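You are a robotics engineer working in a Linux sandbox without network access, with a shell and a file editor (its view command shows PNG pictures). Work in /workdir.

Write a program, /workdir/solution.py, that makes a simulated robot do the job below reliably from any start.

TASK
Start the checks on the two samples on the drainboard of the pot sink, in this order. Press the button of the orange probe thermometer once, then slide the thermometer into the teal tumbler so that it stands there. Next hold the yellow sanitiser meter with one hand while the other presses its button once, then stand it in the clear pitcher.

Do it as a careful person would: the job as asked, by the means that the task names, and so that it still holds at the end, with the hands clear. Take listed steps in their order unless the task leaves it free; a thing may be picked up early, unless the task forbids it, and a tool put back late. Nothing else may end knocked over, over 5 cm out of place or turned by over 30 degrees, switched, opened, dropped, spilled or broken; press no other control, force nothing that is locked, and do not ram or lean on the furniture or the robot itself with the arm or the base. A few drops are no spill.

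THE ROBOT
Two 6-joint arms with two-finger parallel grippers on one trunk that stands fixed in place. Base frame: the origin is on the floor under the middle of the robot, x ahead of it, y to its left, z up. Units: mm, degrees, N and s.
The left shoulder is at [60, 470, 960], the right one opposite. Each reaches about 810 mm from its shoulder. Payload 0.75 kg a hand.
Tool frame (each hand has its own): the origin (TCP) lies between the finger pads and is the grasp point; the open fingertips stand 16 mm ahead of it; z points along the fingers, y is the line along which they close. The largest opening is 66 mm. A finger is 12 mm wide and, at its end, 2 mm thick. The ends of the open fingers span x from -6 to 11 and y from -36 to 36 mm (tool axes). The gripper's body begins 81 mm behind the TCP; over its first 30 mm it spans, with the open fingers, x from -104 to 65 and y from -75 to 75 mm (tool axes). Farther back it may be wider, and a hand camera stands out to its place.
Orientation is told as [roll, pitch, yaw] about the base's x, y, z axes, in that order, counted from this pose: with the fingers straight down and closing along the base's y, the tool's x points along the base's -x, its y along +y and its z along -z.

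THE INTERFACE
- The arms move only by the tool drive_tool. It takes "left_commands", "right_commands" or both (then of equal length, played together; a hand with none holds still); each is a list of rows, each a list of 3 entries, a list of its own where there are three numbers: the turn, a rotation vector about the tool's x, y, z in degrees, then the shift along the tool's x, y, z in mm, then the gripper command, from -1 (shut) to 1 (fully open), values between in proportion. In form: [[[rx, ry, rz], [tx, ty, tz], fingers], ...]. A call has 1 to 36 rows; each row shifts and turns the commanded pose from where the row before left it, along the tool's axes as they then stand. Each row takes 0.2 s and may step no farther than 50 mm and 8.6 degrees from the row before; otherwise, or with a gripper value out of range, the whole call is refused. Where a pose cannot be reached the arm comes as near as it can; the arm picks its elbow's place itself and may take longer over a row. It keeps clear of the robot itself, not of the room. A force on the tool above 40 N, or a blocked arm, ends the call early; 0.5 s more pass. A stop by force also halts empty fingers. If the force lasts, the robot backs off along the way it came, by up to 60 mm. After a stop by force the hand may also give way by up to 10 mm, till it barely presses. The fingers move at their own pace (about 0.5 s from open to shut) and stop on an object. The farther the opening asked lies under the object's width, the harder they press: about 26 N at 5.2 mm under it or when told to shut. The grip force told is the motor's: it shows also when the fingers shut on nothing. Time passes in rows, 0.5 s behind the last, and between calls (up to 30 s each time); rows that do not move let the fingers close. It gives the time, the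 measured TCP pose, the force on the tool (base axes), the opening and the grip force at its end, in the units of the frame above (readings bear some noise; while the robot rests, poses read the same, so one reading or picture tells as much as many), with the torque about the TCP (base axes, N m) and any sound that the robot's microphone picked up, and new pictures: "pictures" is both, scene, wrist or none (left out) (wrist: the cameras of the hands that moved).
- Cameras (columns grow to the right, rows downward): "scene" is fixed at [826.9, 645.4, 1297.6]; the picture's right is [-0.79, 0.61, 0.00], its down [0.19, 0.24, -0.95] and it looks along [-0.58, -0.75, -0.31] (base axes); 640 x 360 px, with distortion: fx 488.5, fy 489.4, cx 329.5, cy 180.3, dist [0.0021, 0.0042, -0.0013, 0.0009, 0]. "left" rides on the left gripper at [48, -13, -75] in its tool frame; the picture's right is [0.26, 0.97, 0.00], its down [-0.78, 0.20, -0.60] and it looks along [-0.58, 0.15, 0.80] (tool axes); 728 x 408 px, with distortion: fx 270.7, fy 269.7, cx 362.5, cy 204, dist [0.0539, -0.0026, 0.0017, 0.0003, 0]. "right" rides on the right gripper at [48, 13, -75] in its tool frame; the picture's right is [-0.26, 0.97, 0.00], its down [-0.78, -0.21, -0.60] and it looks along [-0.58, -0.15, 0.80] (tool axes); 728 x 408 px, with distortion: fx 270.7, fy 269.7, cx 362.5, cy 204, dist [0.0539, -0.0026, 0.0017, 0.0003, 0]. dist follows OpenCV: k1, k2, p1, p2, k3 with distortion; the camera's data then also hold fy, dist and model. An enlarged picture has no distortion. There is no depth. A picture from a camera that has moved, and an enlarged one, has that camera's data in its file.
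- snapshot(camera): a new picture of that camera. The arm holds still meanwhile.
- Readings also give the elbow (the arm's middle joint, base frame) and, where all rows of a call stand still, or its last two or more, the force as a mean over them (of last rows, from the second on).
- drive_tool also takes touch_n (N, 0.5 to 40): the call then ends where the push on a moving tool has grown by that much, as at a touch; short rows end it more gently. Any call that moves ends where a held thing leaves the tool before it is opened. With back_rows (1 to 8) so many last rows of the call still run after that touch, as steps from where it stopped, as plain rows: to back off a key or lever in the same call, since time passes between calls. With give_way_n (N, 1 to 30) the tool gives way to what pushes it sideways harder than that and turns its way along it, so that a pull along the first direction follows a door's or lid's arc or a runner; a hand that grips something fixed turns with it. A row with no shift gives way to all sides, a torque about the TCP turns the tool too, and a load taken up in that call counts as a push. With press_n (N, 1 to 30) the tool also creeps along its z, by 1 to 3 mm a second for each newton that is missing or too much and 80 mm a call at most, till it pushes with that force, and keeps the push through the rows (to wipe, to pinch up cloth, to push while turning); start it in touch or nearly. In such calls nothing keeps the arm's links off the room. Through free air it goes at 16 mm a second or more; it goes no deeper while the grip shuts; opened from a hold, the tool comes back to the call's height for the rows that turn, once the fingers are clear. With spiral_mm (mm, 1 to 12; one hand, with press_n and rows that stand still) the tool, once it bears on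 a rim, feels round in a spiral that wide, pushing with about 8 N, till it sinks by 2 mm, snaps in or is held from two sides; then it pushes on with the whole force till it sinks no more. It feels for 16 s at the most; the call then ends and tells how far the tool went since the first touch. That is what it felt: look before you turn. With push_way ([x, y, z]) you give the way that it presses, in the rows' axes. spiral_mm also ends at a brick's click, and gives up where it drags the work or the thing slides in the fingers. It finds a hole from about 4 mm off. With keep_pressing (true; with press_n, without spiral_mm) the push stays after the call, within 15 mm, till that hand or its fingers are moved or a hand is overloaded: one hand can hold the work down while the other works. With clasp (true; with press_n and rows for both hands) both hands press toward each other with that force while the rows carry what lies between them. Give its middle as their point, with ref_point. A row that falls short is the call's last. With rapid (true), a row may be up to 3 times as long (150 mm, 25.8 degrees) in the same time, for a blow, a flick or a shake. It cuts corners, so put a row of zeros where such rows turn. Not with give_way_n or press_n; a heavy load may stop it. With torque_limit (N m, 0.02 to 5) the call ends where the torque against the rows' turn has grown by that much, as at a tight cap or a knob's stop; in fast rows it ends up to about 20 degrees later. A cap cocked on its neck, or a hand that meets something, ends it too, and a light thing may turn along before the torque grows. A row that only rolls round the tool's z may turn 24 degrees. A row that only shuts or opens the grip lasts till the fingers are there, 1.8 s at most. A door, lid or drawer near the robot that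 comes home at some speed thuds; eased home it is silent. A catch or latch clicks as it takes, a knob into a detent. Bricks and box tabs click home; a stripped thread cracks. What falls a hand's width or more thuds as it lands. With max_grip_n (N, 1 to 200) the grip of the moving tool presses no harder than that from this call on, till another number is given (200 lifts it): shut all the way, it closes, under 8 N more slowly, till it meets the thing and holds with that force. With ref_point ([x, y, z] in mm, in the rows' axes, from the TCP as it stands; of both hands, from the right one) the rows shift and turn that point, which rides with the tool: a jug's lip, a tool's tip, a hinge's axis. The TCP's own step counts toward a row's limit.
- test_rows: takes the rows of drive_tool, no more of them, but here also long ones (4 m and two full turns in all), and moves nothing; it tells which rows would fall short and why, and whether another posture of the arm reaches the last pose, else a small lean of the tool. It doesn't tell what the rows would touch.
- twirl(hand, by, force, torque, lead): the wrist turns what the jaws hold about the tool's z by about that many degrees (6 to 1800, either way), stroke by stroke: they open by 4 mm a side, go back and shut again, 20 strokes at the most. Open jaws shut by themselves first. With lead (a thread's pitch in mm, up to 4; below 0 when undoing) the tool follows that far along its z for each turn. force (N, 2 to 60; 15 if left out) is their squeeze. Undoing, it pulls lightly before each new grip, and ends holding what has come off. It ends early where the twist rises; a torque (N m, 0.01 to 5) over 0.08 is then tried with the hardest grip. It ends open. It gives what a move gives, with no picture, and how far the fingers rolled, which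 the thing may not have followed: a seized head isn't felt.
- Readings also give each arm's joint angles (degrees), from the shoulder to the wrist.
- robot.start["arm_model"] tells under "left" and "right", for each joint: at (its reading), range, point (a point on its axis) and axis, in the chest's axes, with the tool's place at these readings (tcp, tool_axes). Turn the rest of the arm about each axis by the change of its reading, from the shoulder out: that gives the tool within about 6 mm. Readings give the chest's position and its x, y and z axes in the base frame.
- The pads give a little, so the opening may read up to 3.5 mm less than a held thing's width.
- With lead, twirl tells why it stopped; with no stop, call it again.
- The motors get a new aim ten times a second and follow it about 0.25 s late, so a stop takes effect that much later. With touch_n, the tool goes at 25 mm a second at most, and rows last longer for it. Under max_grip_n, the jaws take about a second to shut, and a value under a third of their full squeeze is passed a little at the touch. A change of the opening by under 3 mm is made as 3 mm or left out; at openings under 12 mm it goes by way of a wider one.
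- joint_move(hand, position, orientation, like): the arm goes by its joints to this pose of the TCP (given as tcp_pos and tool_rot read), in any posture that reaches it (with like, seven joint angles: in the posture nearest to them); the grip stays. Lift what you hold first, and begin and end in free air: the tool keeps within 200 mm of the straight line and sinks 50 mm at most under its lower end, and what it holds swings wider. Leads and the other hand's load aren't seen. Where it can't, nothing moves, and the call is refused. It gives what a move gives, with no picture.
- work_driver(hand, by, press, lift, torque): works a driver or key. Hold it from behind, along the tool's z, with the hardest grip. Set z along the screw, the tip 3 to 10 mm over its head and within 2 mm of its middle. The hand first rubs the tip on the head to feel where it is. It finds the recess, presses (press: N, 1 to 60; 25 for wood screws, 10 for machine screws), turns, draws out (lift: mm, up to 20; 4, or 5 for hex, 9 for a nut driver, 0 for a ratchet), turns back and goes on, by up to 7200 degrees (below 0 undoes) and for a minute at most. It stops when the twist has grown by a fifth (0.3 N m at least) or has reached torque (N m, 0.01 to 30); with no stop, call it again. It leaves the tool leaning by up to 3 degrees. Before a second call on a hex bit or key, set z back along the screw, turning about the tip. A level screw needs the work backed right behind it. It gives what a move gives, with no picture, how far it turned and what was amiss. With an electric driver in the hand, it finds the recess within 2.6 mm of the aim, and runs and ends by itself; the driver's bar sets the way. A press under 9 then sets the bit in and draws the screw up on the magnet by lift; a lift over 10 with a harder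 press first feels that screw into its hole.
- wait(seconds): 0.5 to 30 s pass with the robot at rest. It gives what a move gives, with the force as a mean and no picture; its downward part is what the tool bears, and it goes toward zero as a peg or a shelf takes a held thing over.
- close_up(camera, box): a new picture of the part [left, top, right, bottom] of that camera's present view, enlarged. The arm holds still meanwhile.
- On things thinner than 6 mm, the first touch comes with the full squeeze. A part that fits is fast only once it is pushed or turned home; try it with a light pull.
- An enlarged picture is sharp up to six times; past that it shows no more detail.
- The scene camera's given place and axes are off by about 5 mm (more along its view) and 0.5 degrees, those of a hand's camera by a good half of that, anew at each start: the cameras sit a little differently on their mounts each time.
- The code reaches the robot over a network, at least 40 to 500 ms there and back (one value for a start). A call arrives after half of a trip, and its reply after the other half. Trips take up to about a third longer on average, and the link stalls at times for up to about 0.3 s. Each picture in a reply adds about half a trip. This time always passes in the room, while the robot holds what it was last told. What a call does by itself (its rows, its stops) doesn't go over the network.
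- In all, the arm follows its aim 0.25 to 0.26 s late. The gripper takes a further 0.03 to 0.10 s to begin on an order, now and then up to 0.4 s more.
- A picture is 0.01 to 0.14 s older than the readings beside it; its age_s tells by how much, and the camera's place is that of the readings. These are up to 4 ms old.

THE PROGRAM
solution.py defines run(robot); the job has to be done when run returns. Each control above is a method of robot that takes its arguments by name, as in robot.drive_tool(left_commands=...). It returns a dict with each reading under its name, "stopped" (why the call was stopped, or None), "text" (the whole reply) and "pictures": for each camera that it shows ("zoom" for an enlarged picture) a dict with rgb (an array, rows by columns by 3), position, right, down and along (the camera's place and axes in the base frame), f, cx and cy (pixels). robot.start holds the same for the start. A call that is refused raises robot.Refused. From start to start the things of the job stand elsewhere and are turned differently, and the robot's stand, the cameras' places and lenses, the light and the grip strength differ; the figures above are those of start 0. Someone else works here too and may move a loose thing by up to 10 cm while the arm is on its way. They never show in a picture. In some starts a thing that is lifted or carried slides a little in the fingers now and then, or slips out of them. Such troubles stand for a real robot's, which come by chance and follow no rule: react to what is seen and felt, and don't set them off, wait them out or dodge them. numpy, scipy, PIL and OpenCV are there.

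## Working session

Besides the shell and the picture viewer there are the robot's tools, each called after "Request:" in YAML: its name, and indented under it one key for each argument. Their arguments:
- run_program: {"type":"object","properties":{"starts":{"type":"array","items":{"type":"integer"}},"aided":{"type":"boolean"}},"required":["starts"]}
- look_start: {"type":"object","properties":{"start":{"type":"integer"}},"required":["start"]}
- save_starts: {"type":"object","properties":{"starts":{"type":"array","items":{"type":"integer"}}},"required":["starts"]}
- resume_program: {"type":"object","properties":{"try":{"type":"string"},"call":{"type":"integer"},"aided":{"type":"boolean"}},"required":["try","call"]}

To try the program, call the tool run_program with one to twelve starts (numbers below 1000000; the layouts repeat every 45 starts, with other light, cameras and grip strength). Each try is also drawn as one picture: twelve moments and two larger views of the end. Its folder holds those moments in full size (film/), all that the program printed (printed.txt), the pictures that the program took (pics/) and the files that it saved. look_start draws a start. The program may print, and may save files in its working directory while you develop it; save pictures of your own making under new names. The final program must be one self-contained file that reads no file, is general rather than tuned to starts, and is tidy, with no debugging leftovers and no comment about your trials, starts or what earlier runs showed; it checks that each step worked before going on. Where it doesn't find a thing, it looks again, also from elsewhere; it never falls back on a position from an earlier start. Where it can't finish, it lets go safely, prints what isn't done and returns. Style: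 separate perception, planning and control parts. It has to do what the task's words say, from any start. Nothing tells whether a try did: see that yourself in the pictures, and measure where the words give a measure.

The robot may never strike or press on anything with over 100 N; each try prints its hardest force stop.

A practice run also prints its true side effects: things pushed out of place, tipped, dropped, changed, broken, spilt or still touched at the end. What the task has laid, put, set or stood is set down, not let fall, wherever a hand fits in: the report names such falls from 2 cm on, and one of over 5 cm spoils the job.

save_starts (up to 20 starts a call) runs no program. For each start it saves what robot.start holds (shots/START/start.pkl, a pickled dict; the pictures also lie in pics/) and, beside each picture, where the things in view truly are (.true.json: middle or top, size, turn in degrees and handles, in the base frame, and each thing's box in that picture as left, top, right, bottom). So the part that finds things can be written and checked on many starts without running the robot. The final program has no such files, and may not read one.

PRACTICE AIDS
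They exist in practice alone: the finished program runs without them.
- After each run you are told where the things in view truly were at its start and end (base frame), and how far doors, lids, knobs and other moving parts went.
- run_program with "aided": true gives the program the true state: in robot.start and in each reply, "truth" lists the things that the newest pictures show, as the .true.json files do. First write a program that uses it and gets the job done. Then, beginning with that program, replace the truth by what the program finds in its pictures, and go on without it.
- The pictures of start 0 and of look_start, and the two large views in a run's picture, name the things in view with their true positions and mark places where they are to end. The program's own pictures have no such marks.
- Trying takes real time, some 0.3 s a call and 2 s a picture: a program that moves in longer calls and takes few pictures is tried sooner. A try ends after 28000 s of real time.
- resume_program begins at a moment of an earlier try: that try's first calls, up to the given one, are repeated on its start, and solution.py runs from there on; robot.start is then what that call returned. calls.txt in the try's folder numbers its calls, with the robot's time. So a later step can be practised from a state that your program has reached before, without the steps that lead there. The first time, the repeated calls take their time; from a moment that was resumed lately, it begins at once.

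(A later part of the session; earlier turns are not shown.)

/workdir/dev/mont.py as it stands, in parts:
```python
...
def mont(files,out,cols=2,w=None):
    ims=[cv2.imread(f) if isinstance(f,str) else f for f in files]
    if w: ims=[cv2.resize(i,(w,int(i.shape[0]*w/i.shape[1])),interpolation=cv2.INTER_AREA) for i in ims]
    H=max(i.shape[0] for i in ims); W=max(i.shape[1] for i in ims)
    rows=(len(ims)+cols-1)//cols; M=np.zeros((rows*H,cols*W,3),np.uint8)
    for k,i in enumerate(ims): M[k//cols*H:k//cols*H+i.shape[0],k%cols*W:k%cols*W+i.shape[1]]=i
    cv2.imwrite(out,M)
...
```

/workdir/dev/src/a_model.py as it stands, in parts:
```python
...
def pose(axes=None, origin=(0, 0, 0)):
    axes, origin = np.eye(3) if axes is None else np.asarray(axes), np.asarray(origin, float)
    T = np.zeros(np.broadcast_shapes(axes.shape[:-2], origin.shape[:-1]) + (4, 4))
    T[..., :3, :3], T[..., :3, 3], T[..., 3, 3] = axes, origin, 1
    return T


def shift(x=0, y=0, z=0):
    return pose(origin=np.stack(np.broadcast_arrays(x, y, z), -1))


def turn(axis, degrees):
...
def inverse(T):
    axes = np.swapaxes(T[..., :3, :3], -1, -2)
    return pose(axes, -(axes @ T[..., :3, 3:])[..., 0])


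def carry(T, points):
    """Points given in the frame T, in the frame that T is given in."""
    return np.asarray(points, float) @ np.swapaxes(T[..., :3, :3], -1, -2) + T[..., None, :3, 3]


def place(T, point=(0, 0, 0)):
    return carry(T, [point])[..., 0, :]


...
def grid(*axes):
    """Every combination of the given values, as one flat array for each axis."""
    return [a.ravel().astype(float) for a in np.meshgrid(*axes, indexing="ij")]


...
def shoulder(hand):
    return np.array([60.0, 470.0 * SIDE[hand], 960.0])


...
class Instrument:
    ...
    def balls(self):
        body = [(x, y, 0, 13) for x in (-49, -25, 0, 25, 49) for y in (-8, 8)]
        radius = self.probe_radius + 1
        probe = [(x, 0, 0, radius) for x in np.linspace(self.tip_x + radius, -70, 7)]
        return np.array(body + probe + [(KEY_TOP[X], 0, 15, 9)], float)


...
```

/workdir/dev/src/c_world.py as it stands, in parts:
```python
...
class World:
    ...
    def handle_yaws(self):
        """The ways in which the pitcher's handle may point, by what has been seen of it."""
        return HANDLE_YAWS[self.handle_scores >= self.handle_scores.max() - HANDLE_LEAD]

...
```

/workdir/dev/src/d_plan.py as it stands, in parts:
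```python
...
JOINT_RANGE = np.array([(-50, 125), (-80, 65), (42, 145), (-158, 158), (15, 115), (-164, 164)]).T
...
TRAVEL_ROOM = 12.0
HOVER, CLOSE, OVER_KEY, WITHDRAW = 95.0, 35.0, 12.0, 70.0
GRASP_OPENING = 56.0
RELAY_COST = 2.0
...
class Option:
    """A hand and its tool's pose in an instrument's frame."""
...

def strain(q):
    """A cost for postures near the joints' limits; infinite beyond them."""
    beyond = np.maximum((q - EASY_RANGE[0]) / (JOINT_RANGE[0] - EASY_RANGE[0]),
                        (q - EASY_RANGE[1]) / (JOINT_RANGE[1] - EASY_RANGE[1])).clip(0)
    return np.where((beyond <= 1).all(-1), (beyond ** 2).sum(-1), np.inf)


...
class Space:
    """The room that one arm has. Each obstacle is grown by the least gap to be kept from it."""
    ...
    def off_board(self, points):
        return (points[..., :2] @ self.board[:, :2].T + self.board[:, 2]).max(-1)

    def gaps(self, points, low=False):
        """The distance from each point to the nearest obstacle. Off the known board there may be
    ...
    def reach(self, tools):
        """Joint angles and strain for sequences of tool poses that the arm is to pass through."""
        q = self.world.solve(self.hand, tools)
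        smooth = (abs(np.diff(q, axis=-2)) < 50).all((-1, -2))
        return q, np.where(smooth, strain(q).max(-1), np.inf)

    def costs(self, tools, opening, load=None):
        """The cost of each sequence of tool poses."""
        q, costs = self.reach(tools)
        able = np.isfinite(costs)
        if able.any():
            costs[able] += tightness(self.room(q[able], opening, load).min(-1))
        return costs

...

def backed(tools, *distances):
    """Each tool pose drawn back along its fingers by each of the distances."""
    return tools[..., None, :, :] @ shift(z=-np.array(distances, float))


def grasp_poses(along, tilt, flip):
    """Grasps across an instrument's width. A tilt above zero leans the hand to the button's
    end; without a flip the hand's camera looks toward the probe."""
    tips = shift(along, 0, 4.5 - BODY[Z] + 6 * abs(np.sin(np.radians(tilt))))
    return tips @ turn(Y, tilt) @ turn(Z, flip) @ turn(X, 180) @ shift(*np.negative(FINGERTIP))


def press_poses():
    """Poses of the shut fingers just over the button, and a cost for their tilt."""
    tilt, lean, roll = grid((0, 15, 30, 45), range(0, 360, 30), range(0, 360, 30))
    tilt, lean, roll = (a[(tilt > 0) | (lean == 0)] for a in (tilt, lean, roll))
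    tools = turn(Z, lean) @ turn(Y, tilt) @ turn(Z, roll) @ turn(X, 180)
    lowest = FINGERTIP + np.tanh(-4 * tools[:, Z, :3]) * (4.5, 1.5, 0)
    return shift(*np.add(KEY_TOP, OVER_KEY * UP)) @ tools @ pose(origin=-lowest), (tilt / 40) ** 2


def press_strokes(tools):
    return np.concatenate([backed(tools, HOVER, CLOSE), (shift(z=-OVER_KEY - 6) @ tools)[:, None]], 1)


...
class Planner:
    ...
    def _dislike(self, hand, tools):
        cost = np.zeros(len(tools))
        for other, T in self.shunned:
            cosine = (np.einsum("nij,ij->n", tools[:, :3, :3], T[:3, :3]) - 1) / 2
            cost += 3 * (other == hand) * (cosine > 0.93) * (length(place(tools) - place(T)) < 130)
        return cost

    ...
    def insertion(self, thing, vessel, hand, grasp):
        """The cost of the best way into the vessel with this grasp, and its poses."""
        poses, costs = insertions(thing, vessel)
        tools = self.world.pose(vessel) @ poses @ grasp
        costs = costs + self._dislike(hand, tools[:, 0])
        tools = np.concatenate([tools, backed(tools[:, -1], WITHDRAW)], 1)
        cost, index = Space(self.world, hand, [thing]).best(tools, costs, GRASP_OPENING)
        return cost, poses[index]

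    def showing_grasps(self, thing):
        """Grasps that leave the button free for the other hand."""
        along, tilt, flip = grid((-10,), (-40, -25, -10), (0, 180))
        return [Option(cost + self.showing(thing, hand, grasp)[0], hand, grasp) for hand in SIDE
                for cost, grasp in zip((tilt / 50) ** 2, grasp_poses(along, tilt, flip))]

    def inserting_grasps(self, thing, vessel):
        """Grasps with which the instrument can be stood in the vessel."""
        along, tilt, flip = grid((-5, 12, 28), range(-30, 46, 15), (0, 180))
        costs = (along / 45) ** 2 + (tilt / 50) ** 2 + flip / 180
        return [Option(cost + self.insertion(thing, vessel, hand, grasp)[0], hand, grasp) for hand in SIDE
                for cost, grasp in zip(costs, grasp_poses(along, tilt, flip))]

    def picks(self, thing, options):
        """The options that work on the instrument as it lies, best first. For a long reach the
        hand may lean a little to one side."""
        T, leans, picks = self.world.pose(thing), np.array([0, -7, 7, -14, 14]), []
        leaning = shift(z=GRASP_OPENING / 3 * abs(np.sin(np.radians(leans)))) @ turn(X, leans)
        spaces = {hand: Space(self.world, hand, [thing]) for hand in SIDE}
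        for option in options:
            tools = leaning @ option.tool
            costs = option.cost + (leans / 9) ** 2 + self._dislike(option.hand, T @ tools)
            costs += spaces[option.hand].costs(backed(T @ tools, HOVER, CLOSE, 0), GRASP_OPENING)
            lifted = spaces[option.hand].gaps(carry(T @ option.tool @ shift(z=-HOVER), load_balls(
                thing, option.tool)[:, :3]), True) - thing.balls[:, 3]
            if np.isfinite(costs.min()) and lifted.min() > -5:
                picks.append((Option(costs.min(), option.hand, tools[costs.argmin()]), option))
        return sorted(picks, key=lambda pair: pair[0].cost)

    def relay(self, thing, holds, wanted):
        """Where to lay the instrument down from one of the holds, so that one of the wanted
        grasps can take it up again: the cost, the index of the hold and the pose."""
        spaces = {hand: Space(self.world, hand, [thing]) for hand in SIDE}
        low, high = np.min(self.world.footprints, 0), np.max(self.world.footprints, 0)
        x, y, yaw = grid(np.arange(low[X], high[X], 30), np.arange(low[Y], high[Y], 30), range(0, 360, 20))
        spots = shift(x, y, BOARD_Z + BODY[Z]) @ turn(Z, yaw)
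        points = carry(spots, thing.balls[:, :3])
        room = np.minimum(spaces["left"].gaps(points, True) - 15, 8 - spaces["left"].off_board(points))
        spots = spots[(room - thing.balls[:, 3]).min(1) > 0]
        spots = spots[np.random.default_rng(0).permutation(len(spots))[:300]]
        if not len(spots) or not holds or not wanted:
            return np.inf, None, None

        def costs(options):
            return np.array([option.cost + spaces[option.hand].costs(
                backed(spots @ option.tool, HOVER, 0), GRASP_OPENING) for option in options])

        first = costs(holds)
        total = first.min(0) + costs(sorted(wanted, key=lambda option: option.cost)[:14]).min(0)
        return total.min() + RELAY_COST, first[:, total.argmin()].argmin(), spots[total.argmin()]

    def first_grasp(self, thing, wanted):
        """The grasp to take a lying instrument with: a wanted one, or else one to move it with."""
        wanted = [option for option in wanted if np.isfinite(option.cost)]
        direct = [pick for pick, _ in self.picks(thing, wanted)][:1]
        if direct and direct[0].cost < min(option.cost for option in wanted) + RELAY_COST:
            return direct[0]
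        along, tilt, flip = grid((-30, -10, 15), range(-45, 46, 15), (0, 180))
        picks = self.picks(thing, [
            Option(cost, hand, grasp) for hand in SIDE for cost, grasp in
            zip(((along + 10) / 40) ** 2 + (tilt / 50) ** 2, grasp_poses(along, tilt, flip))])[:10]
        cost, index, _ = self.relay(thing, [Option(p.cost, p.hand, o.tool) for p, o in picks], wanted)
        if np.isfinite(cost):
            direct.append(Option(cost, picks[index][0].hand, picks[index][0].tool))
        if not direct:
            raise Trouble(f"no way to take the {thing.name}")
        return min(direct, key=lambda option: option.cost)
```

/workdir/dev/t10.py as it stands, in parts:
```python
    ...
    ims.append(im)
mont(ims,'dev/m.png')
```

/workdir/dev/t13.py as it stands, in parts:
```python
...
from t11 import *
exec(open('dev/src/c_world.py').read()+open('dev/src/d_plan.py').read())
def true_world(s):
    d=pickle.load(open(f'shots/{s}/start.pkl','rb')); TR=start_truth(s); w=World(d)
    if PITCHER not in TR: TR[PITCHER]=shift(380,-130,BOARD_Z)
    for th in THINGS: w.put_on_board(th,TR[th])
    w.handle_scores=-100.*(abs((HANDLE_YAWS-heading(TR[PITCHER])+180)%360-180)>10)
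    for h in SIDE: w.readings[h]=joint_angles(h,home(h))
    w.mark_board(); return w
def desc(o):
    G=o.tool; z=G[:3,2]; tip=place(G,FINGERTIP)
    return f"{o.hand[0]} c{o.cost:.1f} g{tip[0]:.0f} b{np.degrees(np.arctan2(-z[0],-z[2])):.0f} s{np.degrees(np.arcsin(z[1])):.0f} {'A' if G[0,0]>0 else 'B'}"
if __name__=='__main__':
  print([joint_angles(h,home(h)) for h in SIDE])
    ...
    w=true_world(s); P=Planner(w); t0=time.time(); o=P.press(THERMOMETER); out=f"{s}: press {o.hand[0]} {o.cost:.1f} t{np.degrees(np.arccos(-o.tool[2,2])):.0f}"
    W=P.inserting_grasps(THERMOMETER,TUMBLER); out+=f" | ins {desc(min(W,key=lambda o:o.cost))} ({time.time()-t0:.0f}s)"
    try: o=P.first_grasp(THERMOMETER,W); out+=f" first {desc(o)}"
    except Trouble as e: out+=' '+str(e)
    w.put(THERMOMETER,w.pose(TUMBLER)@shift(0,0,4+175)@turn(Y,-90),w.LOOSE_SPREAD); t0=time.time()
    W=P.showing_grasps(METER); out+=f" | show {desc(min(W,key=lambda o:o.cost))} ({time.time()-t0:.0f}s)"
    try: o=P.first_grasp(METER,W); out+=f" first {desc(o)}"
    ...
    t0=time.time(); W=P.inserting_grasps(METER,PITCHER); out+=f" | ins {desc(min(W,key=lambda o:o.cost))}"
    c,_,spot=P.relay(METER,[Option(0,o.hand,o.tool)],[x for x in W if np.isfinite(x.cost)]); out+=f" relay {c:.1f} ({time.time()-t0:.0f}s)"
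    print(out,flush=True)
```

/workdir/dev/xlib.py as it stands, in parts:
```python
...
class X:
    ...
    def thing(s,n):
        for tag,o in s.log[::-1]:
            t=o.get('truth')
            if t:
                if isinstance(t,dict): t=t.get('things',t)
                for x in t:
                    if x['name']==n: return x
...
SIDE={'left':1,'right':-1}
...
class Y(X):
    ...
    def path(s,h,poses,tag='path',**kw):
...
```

```bash
cd /workdir; cat > dev/t14.py <<'E'
import sys; sys.path.insert(0,'dev')
from t13 import *
al,ti,fl=grid((-45,-30,-10,10,30,48),range(-50,51,10),(0,180)); G=grasp_poses(al,ti,fl)
for s in range(35):
    w=true_world(s); T=w.pose(THERMOMETER); out=f'{s}:'
    for j3 in (42,32):
      JOINT_RANGE[0,2]=j3
      res={}
      for lean in (0,5,10,15,20,25,30,35):
        for h in SIDE:
          sp=Space(w,h,[THERMOMETER])
          for sg in (-1,1):
            tools=T@shift(z=GRASP_OPENING/3*np.sin(np.radians(lean)))@turn(X,sg*lean)@G
            for nm,b in (('ik0',(0,)),('ik',(HOVER,0))):
                c=sp.reach(backed(tools,*b))[1]
                if np.isfinite(c).any(): res.setdefault(nm,(lean,h[0]))
            c=sp.costs(backed(tools,HOVER,0),56)
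            if np.isfinite(c).any(): i=c.argmin(); res.setdefault('all',(lean,h[0],int(al[i]),int(ti[i]),int(fl[i])))
      out+=f' j3>{j3} {[res.get(k) for k in ("ik0","ik","all")]}'
    print(out)
E
OMP_NUM_THREADS=1 python3 dev/t14.py
```

```text
0: j3>42 [(0, 'r'), (0, 'r'), (0, 'r', -45, 30, 0)] j3>32 [(0, 'r'), (0, 'r'), (0, 'r', -45, 20, 0)]
1: j3>42 [(0, 'l'), (0, 'l'), (0, 'l', -45, 20, 0)] j3>32 [(0, 'l'), (0, 'l'), (0, 'l', -45, 20, 0)]
2: j3>42 [(0, 'r'), (0, 'r'), (0, 'r', -30, -20, 180)] j3>32 [(0, 'r'), (0, 'r'), (0, 'r', -30, -20, 180)]
3: j3>42 [(25, 'l'), (25, 'l'), (25, 'l', 48, -10, 0)] j3>32 [(20, 'l'), (20, 'l'), (20, 'l', 30, 0, 0)]
4: j3>42 [(0, 'l'), (0, 'l'), (0, 'l', -10, 30, 0)] j3>32 [(0, 'l'), (0, 'l'), (0, 'l', -30, 30, 0)]
5: j3>42 [(0, 'l'), (0, 'l'), (0, 'l', -45, -50, 180)] j3>32 [(0, 'l'), (0, 'l'), (0, 'l', -45, -50, 180)]
6: j3>42 [(0, 'l'), (0, 'l'), (0, 'l', -45, 20, 0)] j3>32 [(0, 'l'), (0, 'l'), (0, 'l', -45, 20, 0)]
7: j3>42 [(0, 'l'), (0, 'l'), (0, 'l', 48, 20, 180)] j3>32 [(0, 'l'), (0, 'l'), (0, 'l', 48, 20, 0)]
8: j3>42 [(0, 'l'), (0, 'l'), (5, 'l', -30, -40, 180)] j3>32 [(0, 'l'), (0, 'l'), (0, 'l', -30, -40, 180)]
9: j3>42 [(0, 'l'), (0, 'l'), (0, 'l', -45, -50, 180)] j3>32 [(0, 'l'), (0, 'l'), (0, 'l', -45, -50, 180)]
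10: j3>42 [(0, 'l'), (0, 'l'), (10, 'l', 10, 30, 0)] j3>32 [(0, 'l'), (0, 'l'), (5, 'l', -45, 40, 0)]
11: j3>42 [(0, 'l'), (0, 'l'), (0, 'l', -10, 30, 0)] j3>32 [(0, 'l'), (0, 'l'), (0, 'l', -10, 30, 0)]
12: j3>42 [(0, 'l'), (0, 'l'), (0, 'l', -45, -30, 180)] j3>32 [(0, 'l'), (0, 'l'), (0, 'l', -45, -30, 180)]
13: j3>42 [(0, 'l'), (0, 'l'), (0, 'l', -45, -40, 180)] j3>32 [(0, 'l'), (0, 'l'), (0, 'l', -45, -40, 180)]
14: j3>42 [(0, 'l'), (0, 'l'), (20, 'r', -45, -10, 0)] j3>32 [(0, 'l'), (0, 'l'), (15, 'r', -45, -20, 180)]
15: j3>42 [(0, 'l'), (0, 'l'), (5, 'l', 30, 30, 0)] j3>32 [(0, 'l'), (0, 'l'), (0, 'l', -30, 30, 0)]
16: j3>42 [(0, 'l'), (0, 'l'), (0, 'l', -45, 20, 0)] j3>32 [(0, 'l'), (0, 'l'), (0, 'l', -45, 20, 0)]
17: j3>42 [(0, 'l'), (0, 'l'), (0, 'l', -45, -10, 0)] j3>32 [(0, 'l'), (0, 'l'), (0, 'l', -45, -10, 0)]
18: j3>42 [(20, 'l'), (20, 'l'), (20, 'l', -45, -40, 180)] j3>32 [(15, 'l'), (15, 'l'), (15, 'l', -45, -40, 180)]
19: j3>42 [(0, 'r'), (0, 'r'), (15, 'l', -10, 20, 0)] j3>32 [(0, 'r'), (0, 'r'), (15, 'l', -10, 20, 0)]
20: j3>42 [(10, 'l'), (10, 'l'), (15, 'l', 30, 20, 0)] j3>32 [(5, 'l'), (5, 'l'), (10, 'l', 10, 20, 0)]
21: j3>42 [(0, 'r'), (0, 'r'), (0, 'r', 48, 20, 0)] j3>32 [(0, 'r'), (0, 'r'), (0, 'r', 48, 20, 0)]
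22: j3>42 [(0, 'l'), (0, 'l'), (0, 'l', -30, -20, 180)] j3>32 [(0, 'l'), (0, 'l'), (0, 'l', -30, -20, 180)]
23: j3>42 [(0, 'r'), (0, 'r'), None] j3>32 [(0, 'r'), (0, 'r'), (35, 'l', -45, -20, 180)]
24: j3>42 [(0, 'r'), (0, 'r'), (0, 'r', -45, 20, 0)] j3>32 [(0, 'r'), (0, 'r'), (0, 'r', -45, 20, 0)]
25: j3>42 [(0, 'l'), (0, 'l'), (15, 'l', 48, 30, 0)] j3>32 [(0, 'l'), (0, 'l'), (15, 'l', 48, 30, 0)]
26: j3>42 [(0, 'l'), (0, 'l'), (0, 'l', -45, 20, 0)] j3>32 [(0, 'l'), (0, 'l'), (0, 'l', -45, 20, 0)]
27: j3>42 [(20, 'r'), (20, 'r'), (20, 'r', -45, -20, 0)] j3>32 [(10, 'l'), (10, 'l'), (15, 'r', 10, -40, 180)]
28: j3>42 [(0, 'l'), (0, 'l'), (0, 'l', 48, 20, 180)] j3>32 [(0, 'l'), (0, 'l'), (0, 'l', 48, 20, 180)]
29: j3>42 [(0, 'l'), (0, 'r'), (0, 'r', 48, 30, 0)] j3>32 [(0, 'l'), (0, 'l'), (0, 'r', 48, 30, 0)]
30: j3>42 [(0, 'r'), (0, 'r'), (0, 'r', 30, 30, 0)] j3>32 [(0, 'l'), (0, 'l'), (0, 'r', 48, 20, 0)]
31: j3>42 [(10, 'l'), (10, 'l'), (25, 'l', 10, 20, 180)] j3>32 [(5, 'l'), (5, 'l'), (20, 'l', -10, 30, 0)]
32: j3>42 [(0, 'r'), (0, 'r'), (15, 'l', -30, 30, 0)] j3>32 [(0, 'r'), (0, 'r'), (10, 'l', -45, 30, 0)]
33: j3>42 [(5, 'l'), (5, 'l'), (10, 'l', 48, 30, 0)] j3>32 [(0, 'l'), (0, 'r'), (10, 'l', 48, 20, 180)]
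34: j3>42 [(25, 'l'), (25, 'l'), (25, 'l', 48, 10, 0)] j3>32 [(20, 'l'), (20, 'l'), (20, 'l', 48, 10, 180)]
```

```bash
cd /workdir; python3 - <<'E'
s=open('dev/src/d_plan.py').read()
s=s.replace('''HOVER, CLOSE, OVER_KEY, WITHDRAW = 95.0, 35.0, 12.0, 70.0
GRASP_OPENING = 56.0''','''CLOSE, OVER_KEY, WITHDRAW = 35.0, 12.0, 70.0
GRASP_OPENING = 54.0''')
s=s.replace('''def backed(tools, *distances):
    """Each tool pose drawn back along its fingers by each of the distances."""
    return tools[..., None, :, :] @ shift(z=-np.array(distances, float))
''','''def approach(tools):
    """The way to each tool pose: from above it, to just behind it, and in along the fingers."""
    return np.stack([shift(z=45) @ tools @ shift(z=-45), tools @ shift(z=-CLOSE), tools], -3)
''')
s=s.replace("grid((0, 15, 30, 45), range(0, 360, 30), range(0, 360, 30))","grid((0, 15, 30, 43, 55), range(0, 360, 20), range(0, 360, 30))")
s=s.replace('''    return np.concatenate([backed(tools, HOVER, CLOSE), (shift(z=-OVER_KEY - 6) @ tools)[:, None]], 1)''','''    return np.concatenate([approach(tools)[:, :2], (shift(z=-OVER_KEY - 6) @ tools)[:, None]], 1)''')
s=s.replace("tools = np.concatenate([tools, backed(tools[:, -1], WITHDRAW)], 1)","tools = np.concatenate([tools, tools[:, -1:] @ shift(z=-WITHDRAW)], 1)")
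a=s.index("    def picks(self"); b=s.index("    def first_grasp")
s=s[:a]+'''    def picks(self, thing, options):
        """The options that work on the instrument as it lies, best first, each with the option
        it comes from. For a long reach the hand may lean to one side."""
        T, leans, picks = self.world.pose(thing), np.array([0, -8, 8, -15, 15, -21, 21, -26, 26]), []
        sine = abs(np.sin(np.radians(leans)))
        leaning = shift(z=np.maximum(GRASP_OPENING / 2 * sine - 4, 0)) @ turn(X, leans)
        spaces = {hand: Space(self.world, hand, [thing]) for hand in SIDE}
        for option in options:
            tools = leaning @ option.tool
            costs = option.cost + (leans / 10) ** 2 + self._dislike(option.hand, T @ tools)
            costs += spaces[option.hand].costs(approach(T @ tools), GRASP_OPENING)
            tool = tools[costs.argmin()]
            lifted = carry(approach(T @ tool)[0] @ inverse(tool), thing.balls[:, :3])
            if np.isfinite(costs.min()) and (spaces[option.hand].gaps(lifted, True) > thing.balls[:, 3] - 5).all():
                picks.append((Option(costs.min(), option.hand, tool), option))
        return sorted(picks, key=lambda pair: pair[0].cost)

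    def relay(self, thing, holds, wanted):
        """Where to lay the instrument down from one of the holds, so that one of the wanted
        grasps can take it up again: the cost, the index of the hold and the pose."""
        spaces = {hand: Space(self.world, hand, [thing]) for hand in SIDE}
        low, high = np.min(self.world.footprints, 0), np.max(self.world.footprints, 0)
        x, y, yaw = grid(np.arange(low[X], high[X], 20), np.arange(low[Y], high[Y], 25), range(0, 360, 15))
        spots = shift(x, y, BOARD_Z + BODY[Z]) @ turn(Z, yaw)
        points = carry(spots, thing.balls[:, :3])
        room = np.minimum(spaces["left"].gaps(points, True) - 12, 12 - spaces["left"].off_board(points))
        spots = spots[(room - thing.balls[:, 3]).min(1) > 0]
        spots = spots[np.random.default_rng(0).permutation(len(spots))[:500]]
        wanted = [option for hand in SIDE for option in cheapest(o for o in wanted if o.hand == hand)[:16]]
        if not len(spots) or not holds or not wanted:
            return np.inf, None, None

        def costs(options):
            return np.array([option.cost + spaces[option.hand].costs(
                approach(spots @ option.tool)[:, ::2], GRASP_OPENING) for option in options])

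        first = costs(holds)
        total = first.min(0) + costs(wanted).min(0)
        return total.min() + RELAY_COST, first[:, total.argmin()].argmin(), spots[total.argmin()]

'''+s[b:]
s=s.replace('''def strain(q):''','''def cheapest(options):
    """The workable options, best first."""
    return sorted((option for option in options if np.isfinite(option.cost)), key=lambda option: option.cost)


def strain(q):''')
s=s.replace("wanted = [option for option in wanted if np.isfinite(option.cost)]\n        direct","wanted = cheapest(wanted)\n        direct").replace("min(option.cost for option in wanted) + RELAY_COST","wanted[0].cost + RELAY_COST")
s=s.replace("grid((-30, -10, 15), range(-45, 46, 15), (0, 180))","grid((-42, -25, -5, 15, 35), range(-50, 51, 10), (0, 180))").replace("for cost, grasp in\n            zip(((along + 10) / 40) ** 2 + (tilt / 50) ** 2, grasp_poses(along, tilt, flip))])[:10]","for cost, grasp in\n            zip(((along + 10) / 40) ** 2 + (tilt / 50) ** 2, grasp_poses(along, tilt, flip))])[:16]")
s=s.replace("along, tilt, flip = grid((-10,), (-40, -25, -10), (0, 180))","along, tilt, flip = grid((-10,), (-40, -25, -10, 5), (0, 180))")
s=s.replace("grid((-5, 12, 28), range(-30, 46, 15), (0, 180))","grid((-5, 12, 28), range(-30, 46, 10), (0, 180))")
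open('dev/src/d_plan.py','w').write(s)
s=open('dev/t13.py').read()
s=s.replace("c,_,spot=P.relay(METER,[Option(0,o.hand,o.tool)]","o=o if o in W0 or 's0' in desc(o).replace('s-0','s0') and o.cost<3 else min(W0,key=lambda o:o.cost); c,_,spot=P.relay(METER,[Option(0,o.hand,o.tool)]").replace("o if o in W0 or","o if").replace("W=P.showing_grasps(METER);","W0=W=P.showing_grasps(METER);")
s=s.replace('''out+=f" | ins {desc(min(W,key=lambda o:o.cost))} ({time.time()-t0:.0f}s)"''','pass').replace('''out+=f" first {desc(o)}"''','''out+=f" | first {desc(o)} ({time.time()-t0:.0f}s)"''').replace('''out+=f" | show {desc(min(W,key=lambda o:o.cost))} ({time.time()-t0:.0f}s)"''','pass')
open('dev/t13.py','w').write(s)
E
export OMP_NUM_THREADS=1; python3 dev/t13.py $(seq 0 2 34) > /tmp/a.txt & python3 dev/t13.py $(seq 1 2 34) > /tmp/b.txt; wait; cat /tmp/a.txt /tmp/b.txt | grep -v array | sort -n
```

```text
0: press r inf t0 no way to take the thermometer | first r c1.6 g-10 b-25 s-0 A (1s) | ins r c0.5 g12 b20 s-0 A relay inf (1s)
1: press l 0.1 t15 | first l c0.1 g12 b10 s-0 A (0s) | first l c1.1 g-10 b-25 s-0 A (1s) | ins r c0.8 g12 b20 s-0 A relay 4.1 (0s)
2: press r 1.0 t30 | first r c2.7 g-25 b-20 s0 B (1s) | first r c1.7 g-10 b-40 s0 B (1s) | ins r c0.5 g12 b20 s-0 A relay 3.2 (1s)
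3: press l 1.3 t30 | first l c8.5 g28 b11 s-26 A (1s) | first l c2.7 g-10 b-40 s0 B (1s) | ins r c2.7 g28 b10 s0 B relay inf (0s)
4: press l 1.1 t30 | first l c1.9 g-5 b30 s-0 A (0s) | first l c1.2 g-10 b-25 s-0 A (1s) | ins r c0.7 g12 b20 s-0 A relay 2.8 (1s)
5: press l 1.2 t43 | first l c5.1 g-5 b-50 s-5 B (1s) | first l c1.7 g-10 b-10 s-0 A (1s) | ins r c1.0 g12 b20 s-0 A relay 4.5 (1s)
6: press l 0.1 t15 | first l c0.1 g-5 b10 s-0 A (0s) | first l c1.7 g-10 b-25 s-0 A (1s) | ins r c0.7 g12 b10 s-0 A relay 3.1 (1s)
7: press l 0.6 t30 | first l c1.7 g28 b20 s-8 A (0s) | first r c3.6 g-10 b-25 s-7 A (1s) | ins r c0.5 g12 b20 s-0 A relay 3.3 (1s)
8: press l 0.6 t30 | first l c2.9 g12 b-10 s15 A (1s) | first l c1.2 g-10 b-25 s-0 A (1s) | ins r c0.7 g12 b10 s-0 A relay 3.6 (1s)
9: press r 0.8 t30 | first r c4.2 g-5 b-40 s6 B (1s) | first r c1.6 g-10 b-10 s-0 A (1s) | ins r c0.5 g12 b20 s-0 A relay 2.5 (1s)
10: press l 1.1 t30 | first l c5.2 g12 b11 s-21 A (1s) | first l c3.1 g-10 b-40 s-6 B (2s) | ins r c0.8 g12 b20 s-0 A relay 3.8 (0s)
11: press l 0.6 t30 | first l c0.4 g-5 b30 s-0 A (0s) | first r c2.3 g-10 b-25 s-7 A (1s) | ins r c0.5 g12 b20 s-0 A relay 2.6 (1s)
12: press l 1.2 t43 | first l c2.7 g-5 b-20 s0 B (1s) | first l c2.6 g-10 b-10 s-8 A (1s) | ins r c0.5 g12 b20 s-0 A relay inf (1s)
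13: press r 2.8 t55 no way to take the thermometer | first l c2.7 g-10 b-40 s-6 B (1s) | ins r c0.7 g12 b20 s-0 A relay 3.2 (0s)
14: press r 1.2 t43 | first r c8.3 g-25 b-21 s-20 B (1s) | first r c2.8 g-10 b-25 s0 B (1s) | ins r c0.5 g12 b20 s-0 A relay 2.5 (1s)
15: press l 0.6 t30 | first l c1.5 g12 b20 s-8 A (1s) | first l c8.8 g-5 b-21 s-14 B (1s) | ins r c0.6 g12 b20 s-0 A relay inf (1s)
16: press l 0.1 t15 | first l c0.1 g-5 b10 s-0 A (0s) | first l c1.6 g-10 b-10 s-0 A (1s) | ins r c0.7 g12 b10 s-0 A relay 2.8 (0s)
17: press l 0.9 t15 | first l c6.4 g-25 b-30 s-7 B (1s) | first l c4.4 g-25 b10 s8 A (1s) | ins r c0.5 g12 b20 s-0 A relay inf (1s)
18: press l 1.2 t43 | first l c9.4 g-5 b-22 s-24 B (1s) | first l c9.1 g-10 b-42 s-16 B (1s) | ins r c0.8 g12 b20 s-0 A relay 4.6 (1s)
19: press l 0.7 t30 | first l c5.0 g-5 b11 s-21 A (1s) | first l c2.4 g-10 b-40 s0 B (1s) | ins r c0.8 g12 b10 s-0 A relay 6.4 (0s)
20: press l 0.6 t30 | first l c3.1 g12 b21 s-14 A (1s) | first l c1.9 g-10 b-10 s-0 A (1s) | ins r c0.5 g12 b20 s-0 A relay 2.6 (1s)
21: press r 0.6 t30 | first r c4.8 g-5 b30 s7 A (1s) | first r c3.1 g-10 b5 s-0 A (1s) | ins r c0.5 g12 b20 s-0 A relay 2.5 (1s)
22: press l 0.6 t30 | first l c1.0 g12 b-10 s8 A (0s) | first l c1.1 g-10 b-25 s-0 A (1s) | ins r c1.1 g12 b10 s-0 A relay 5.3 (0s)
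23: press l 2.2 t55 no way to take the thermometer | first l c5.3 g-10 b-26 s-14 A (1s) | ins r c0.7 g12 b10 s-0 A relay inf (1s)
24: press r 0.5 t15 | first r c3.4 g-5 b20 s-0 A (1s) | first l c1.3 g-10 b-25 s-0 A (1s) | ins r c0.5 g12 b20 s-0 A relay 2.5 (1s)
25: press l 0.5 t15 | first l c6.1 g12 b21 s-20 A (1s) | first l c1.9 g-10 b-10 s-0 A (1s) | ins r c0.7 g12 b10 s-0 A relay 3.7 (1s)
26: press l 0.1 t15 | first l c0.7 g-5 b-0 s-0 A (0s) | first l c1.2 g-10 b-25 s-0 A (1s) | ins r c0.7 g12 b10 s-0 A relay 3.2 (1s)
27: press r 1.2 t43 | first r c7.8 g12 b-11 s26 A (1s) | first r c1.6 g-10 b-10 s-0 A (1s) | ins r c0.5 g12 b20 s-0 A relay 2.5 (1s)
28: press l 0.6 t30 | first l c1.3 g28 b30 s-0 A (0s) | first r c5.7 g-5 b20 s-8 A (1s) | ins r c0.8 g12 b20 s-0 A relay 3.5 (0s)
29: press l 0.6 t30 | first l c3.3 g12 b-10 s15 A (1s) | first r c3.1 g-10 b-10 s-0 A (1s) | ins r c0.5 g12 b20 s-0 A relay 4.7 (1s)
30: press r 0.6 t30 | first r c5.7 g15 b30 s7 A (1s) | first r c1.6 g-10 b-10 s-0 A (1s) | ins r c0.5 g12 b20 s-0 A relay 2.7 (1s)
31: press l 1.9 t55 | first l c12.1 g-42 b43 s-20 A (1s) | first l c1.9 g-10 b-10 s-0 A (1s) | ins r c0.6 g12 b20 s-0 A relay 2.8 (1s)
32: press l 0.6 t30 | first l c3.4 g12 b21 s14 A (1s) | first l c1.6 g-10 b-10 s-0 A (1s) | ins r c0.7 g12 b10 s-0 A relay 3.0 (1s)
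33: press l 0.8 t30 | first l c5.2 g12 b21 s-20 A (1s) | first l c6.3 g-10 b-11 s-21 A (2s) | ins r c0.5 g12 b20 s-0 A relay inf (1s)
34: press l 1.1 t30 | first l c7.7 g-5 b22 s-24 A (1s) | first l c1.4 g-10 b-25 s-0 A (1s) | ins r c0.7 g12 b20 s-0 A relay 2.8 (1s)
```

```bash
cd /workdir; cat > dev/top.py <<'E'
import sys; sys.path.insert(0,'dev')
from t13 import *
def top(w,label='',k=0.8):
    im=np.full((int(620*k),int(900*k),3),255,np.uint8)
    px=lambda p:(int((450-p[1])*k),int((800-p[0])*k))
    for h in SIDE: cv2.circle(im,px(shoulder(h)),int(560*k),(200,200,200),1)
    H=ConvexHull(w.footprints); P=np.array(w.footprints)[H.vertices]
    cv2.polylines(im,[np.array([px(p) for p in P])],True,(255,180,180),1)
    for th in w.anchors:
        T=w.pose(th)
        if isinstance(th,Vessel):
            cv2.circle(im,px(place(T)),int(th.radius*k),(120,120,0) if th is TUMBLER else (200,100,255),2)
            if th is PITCHER:
                for y in w.handle_yaws(): cv2.line(im,px(place(T@turn(Z,y),(64,0,0))),px(place(T@turn(Z,y),(128,0,0))),(200,100,255),3)
        else:
            c=(0,100,255) if th is THERMOMETER else (0,200,220)
            cv2.fillConvexPoly(im,np.array([px(place(T,(x,y,0))) for x,y in((60,19),(60,-19),(-60,-19),(-60,19))]),c)
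            cv2.line(im,px(place(T)),px(place(T,(th.tip_x,0,0))),c,2); cv2.circle(im,px(place(T,KEY_TOP)),5,(0,0,0),-1)
    cv2.putText(im,label,(5,20),0,0.7,(0,0,0),2); return im
if __name__=='__main__': mont([top(true_world(int(s)),s) for s in sys.argv[1:]],'dev/m.png',3,600)
E
python3 dev/top.py 0 13 23 3 12 15 17 33 18
```

```text
(no output)
```

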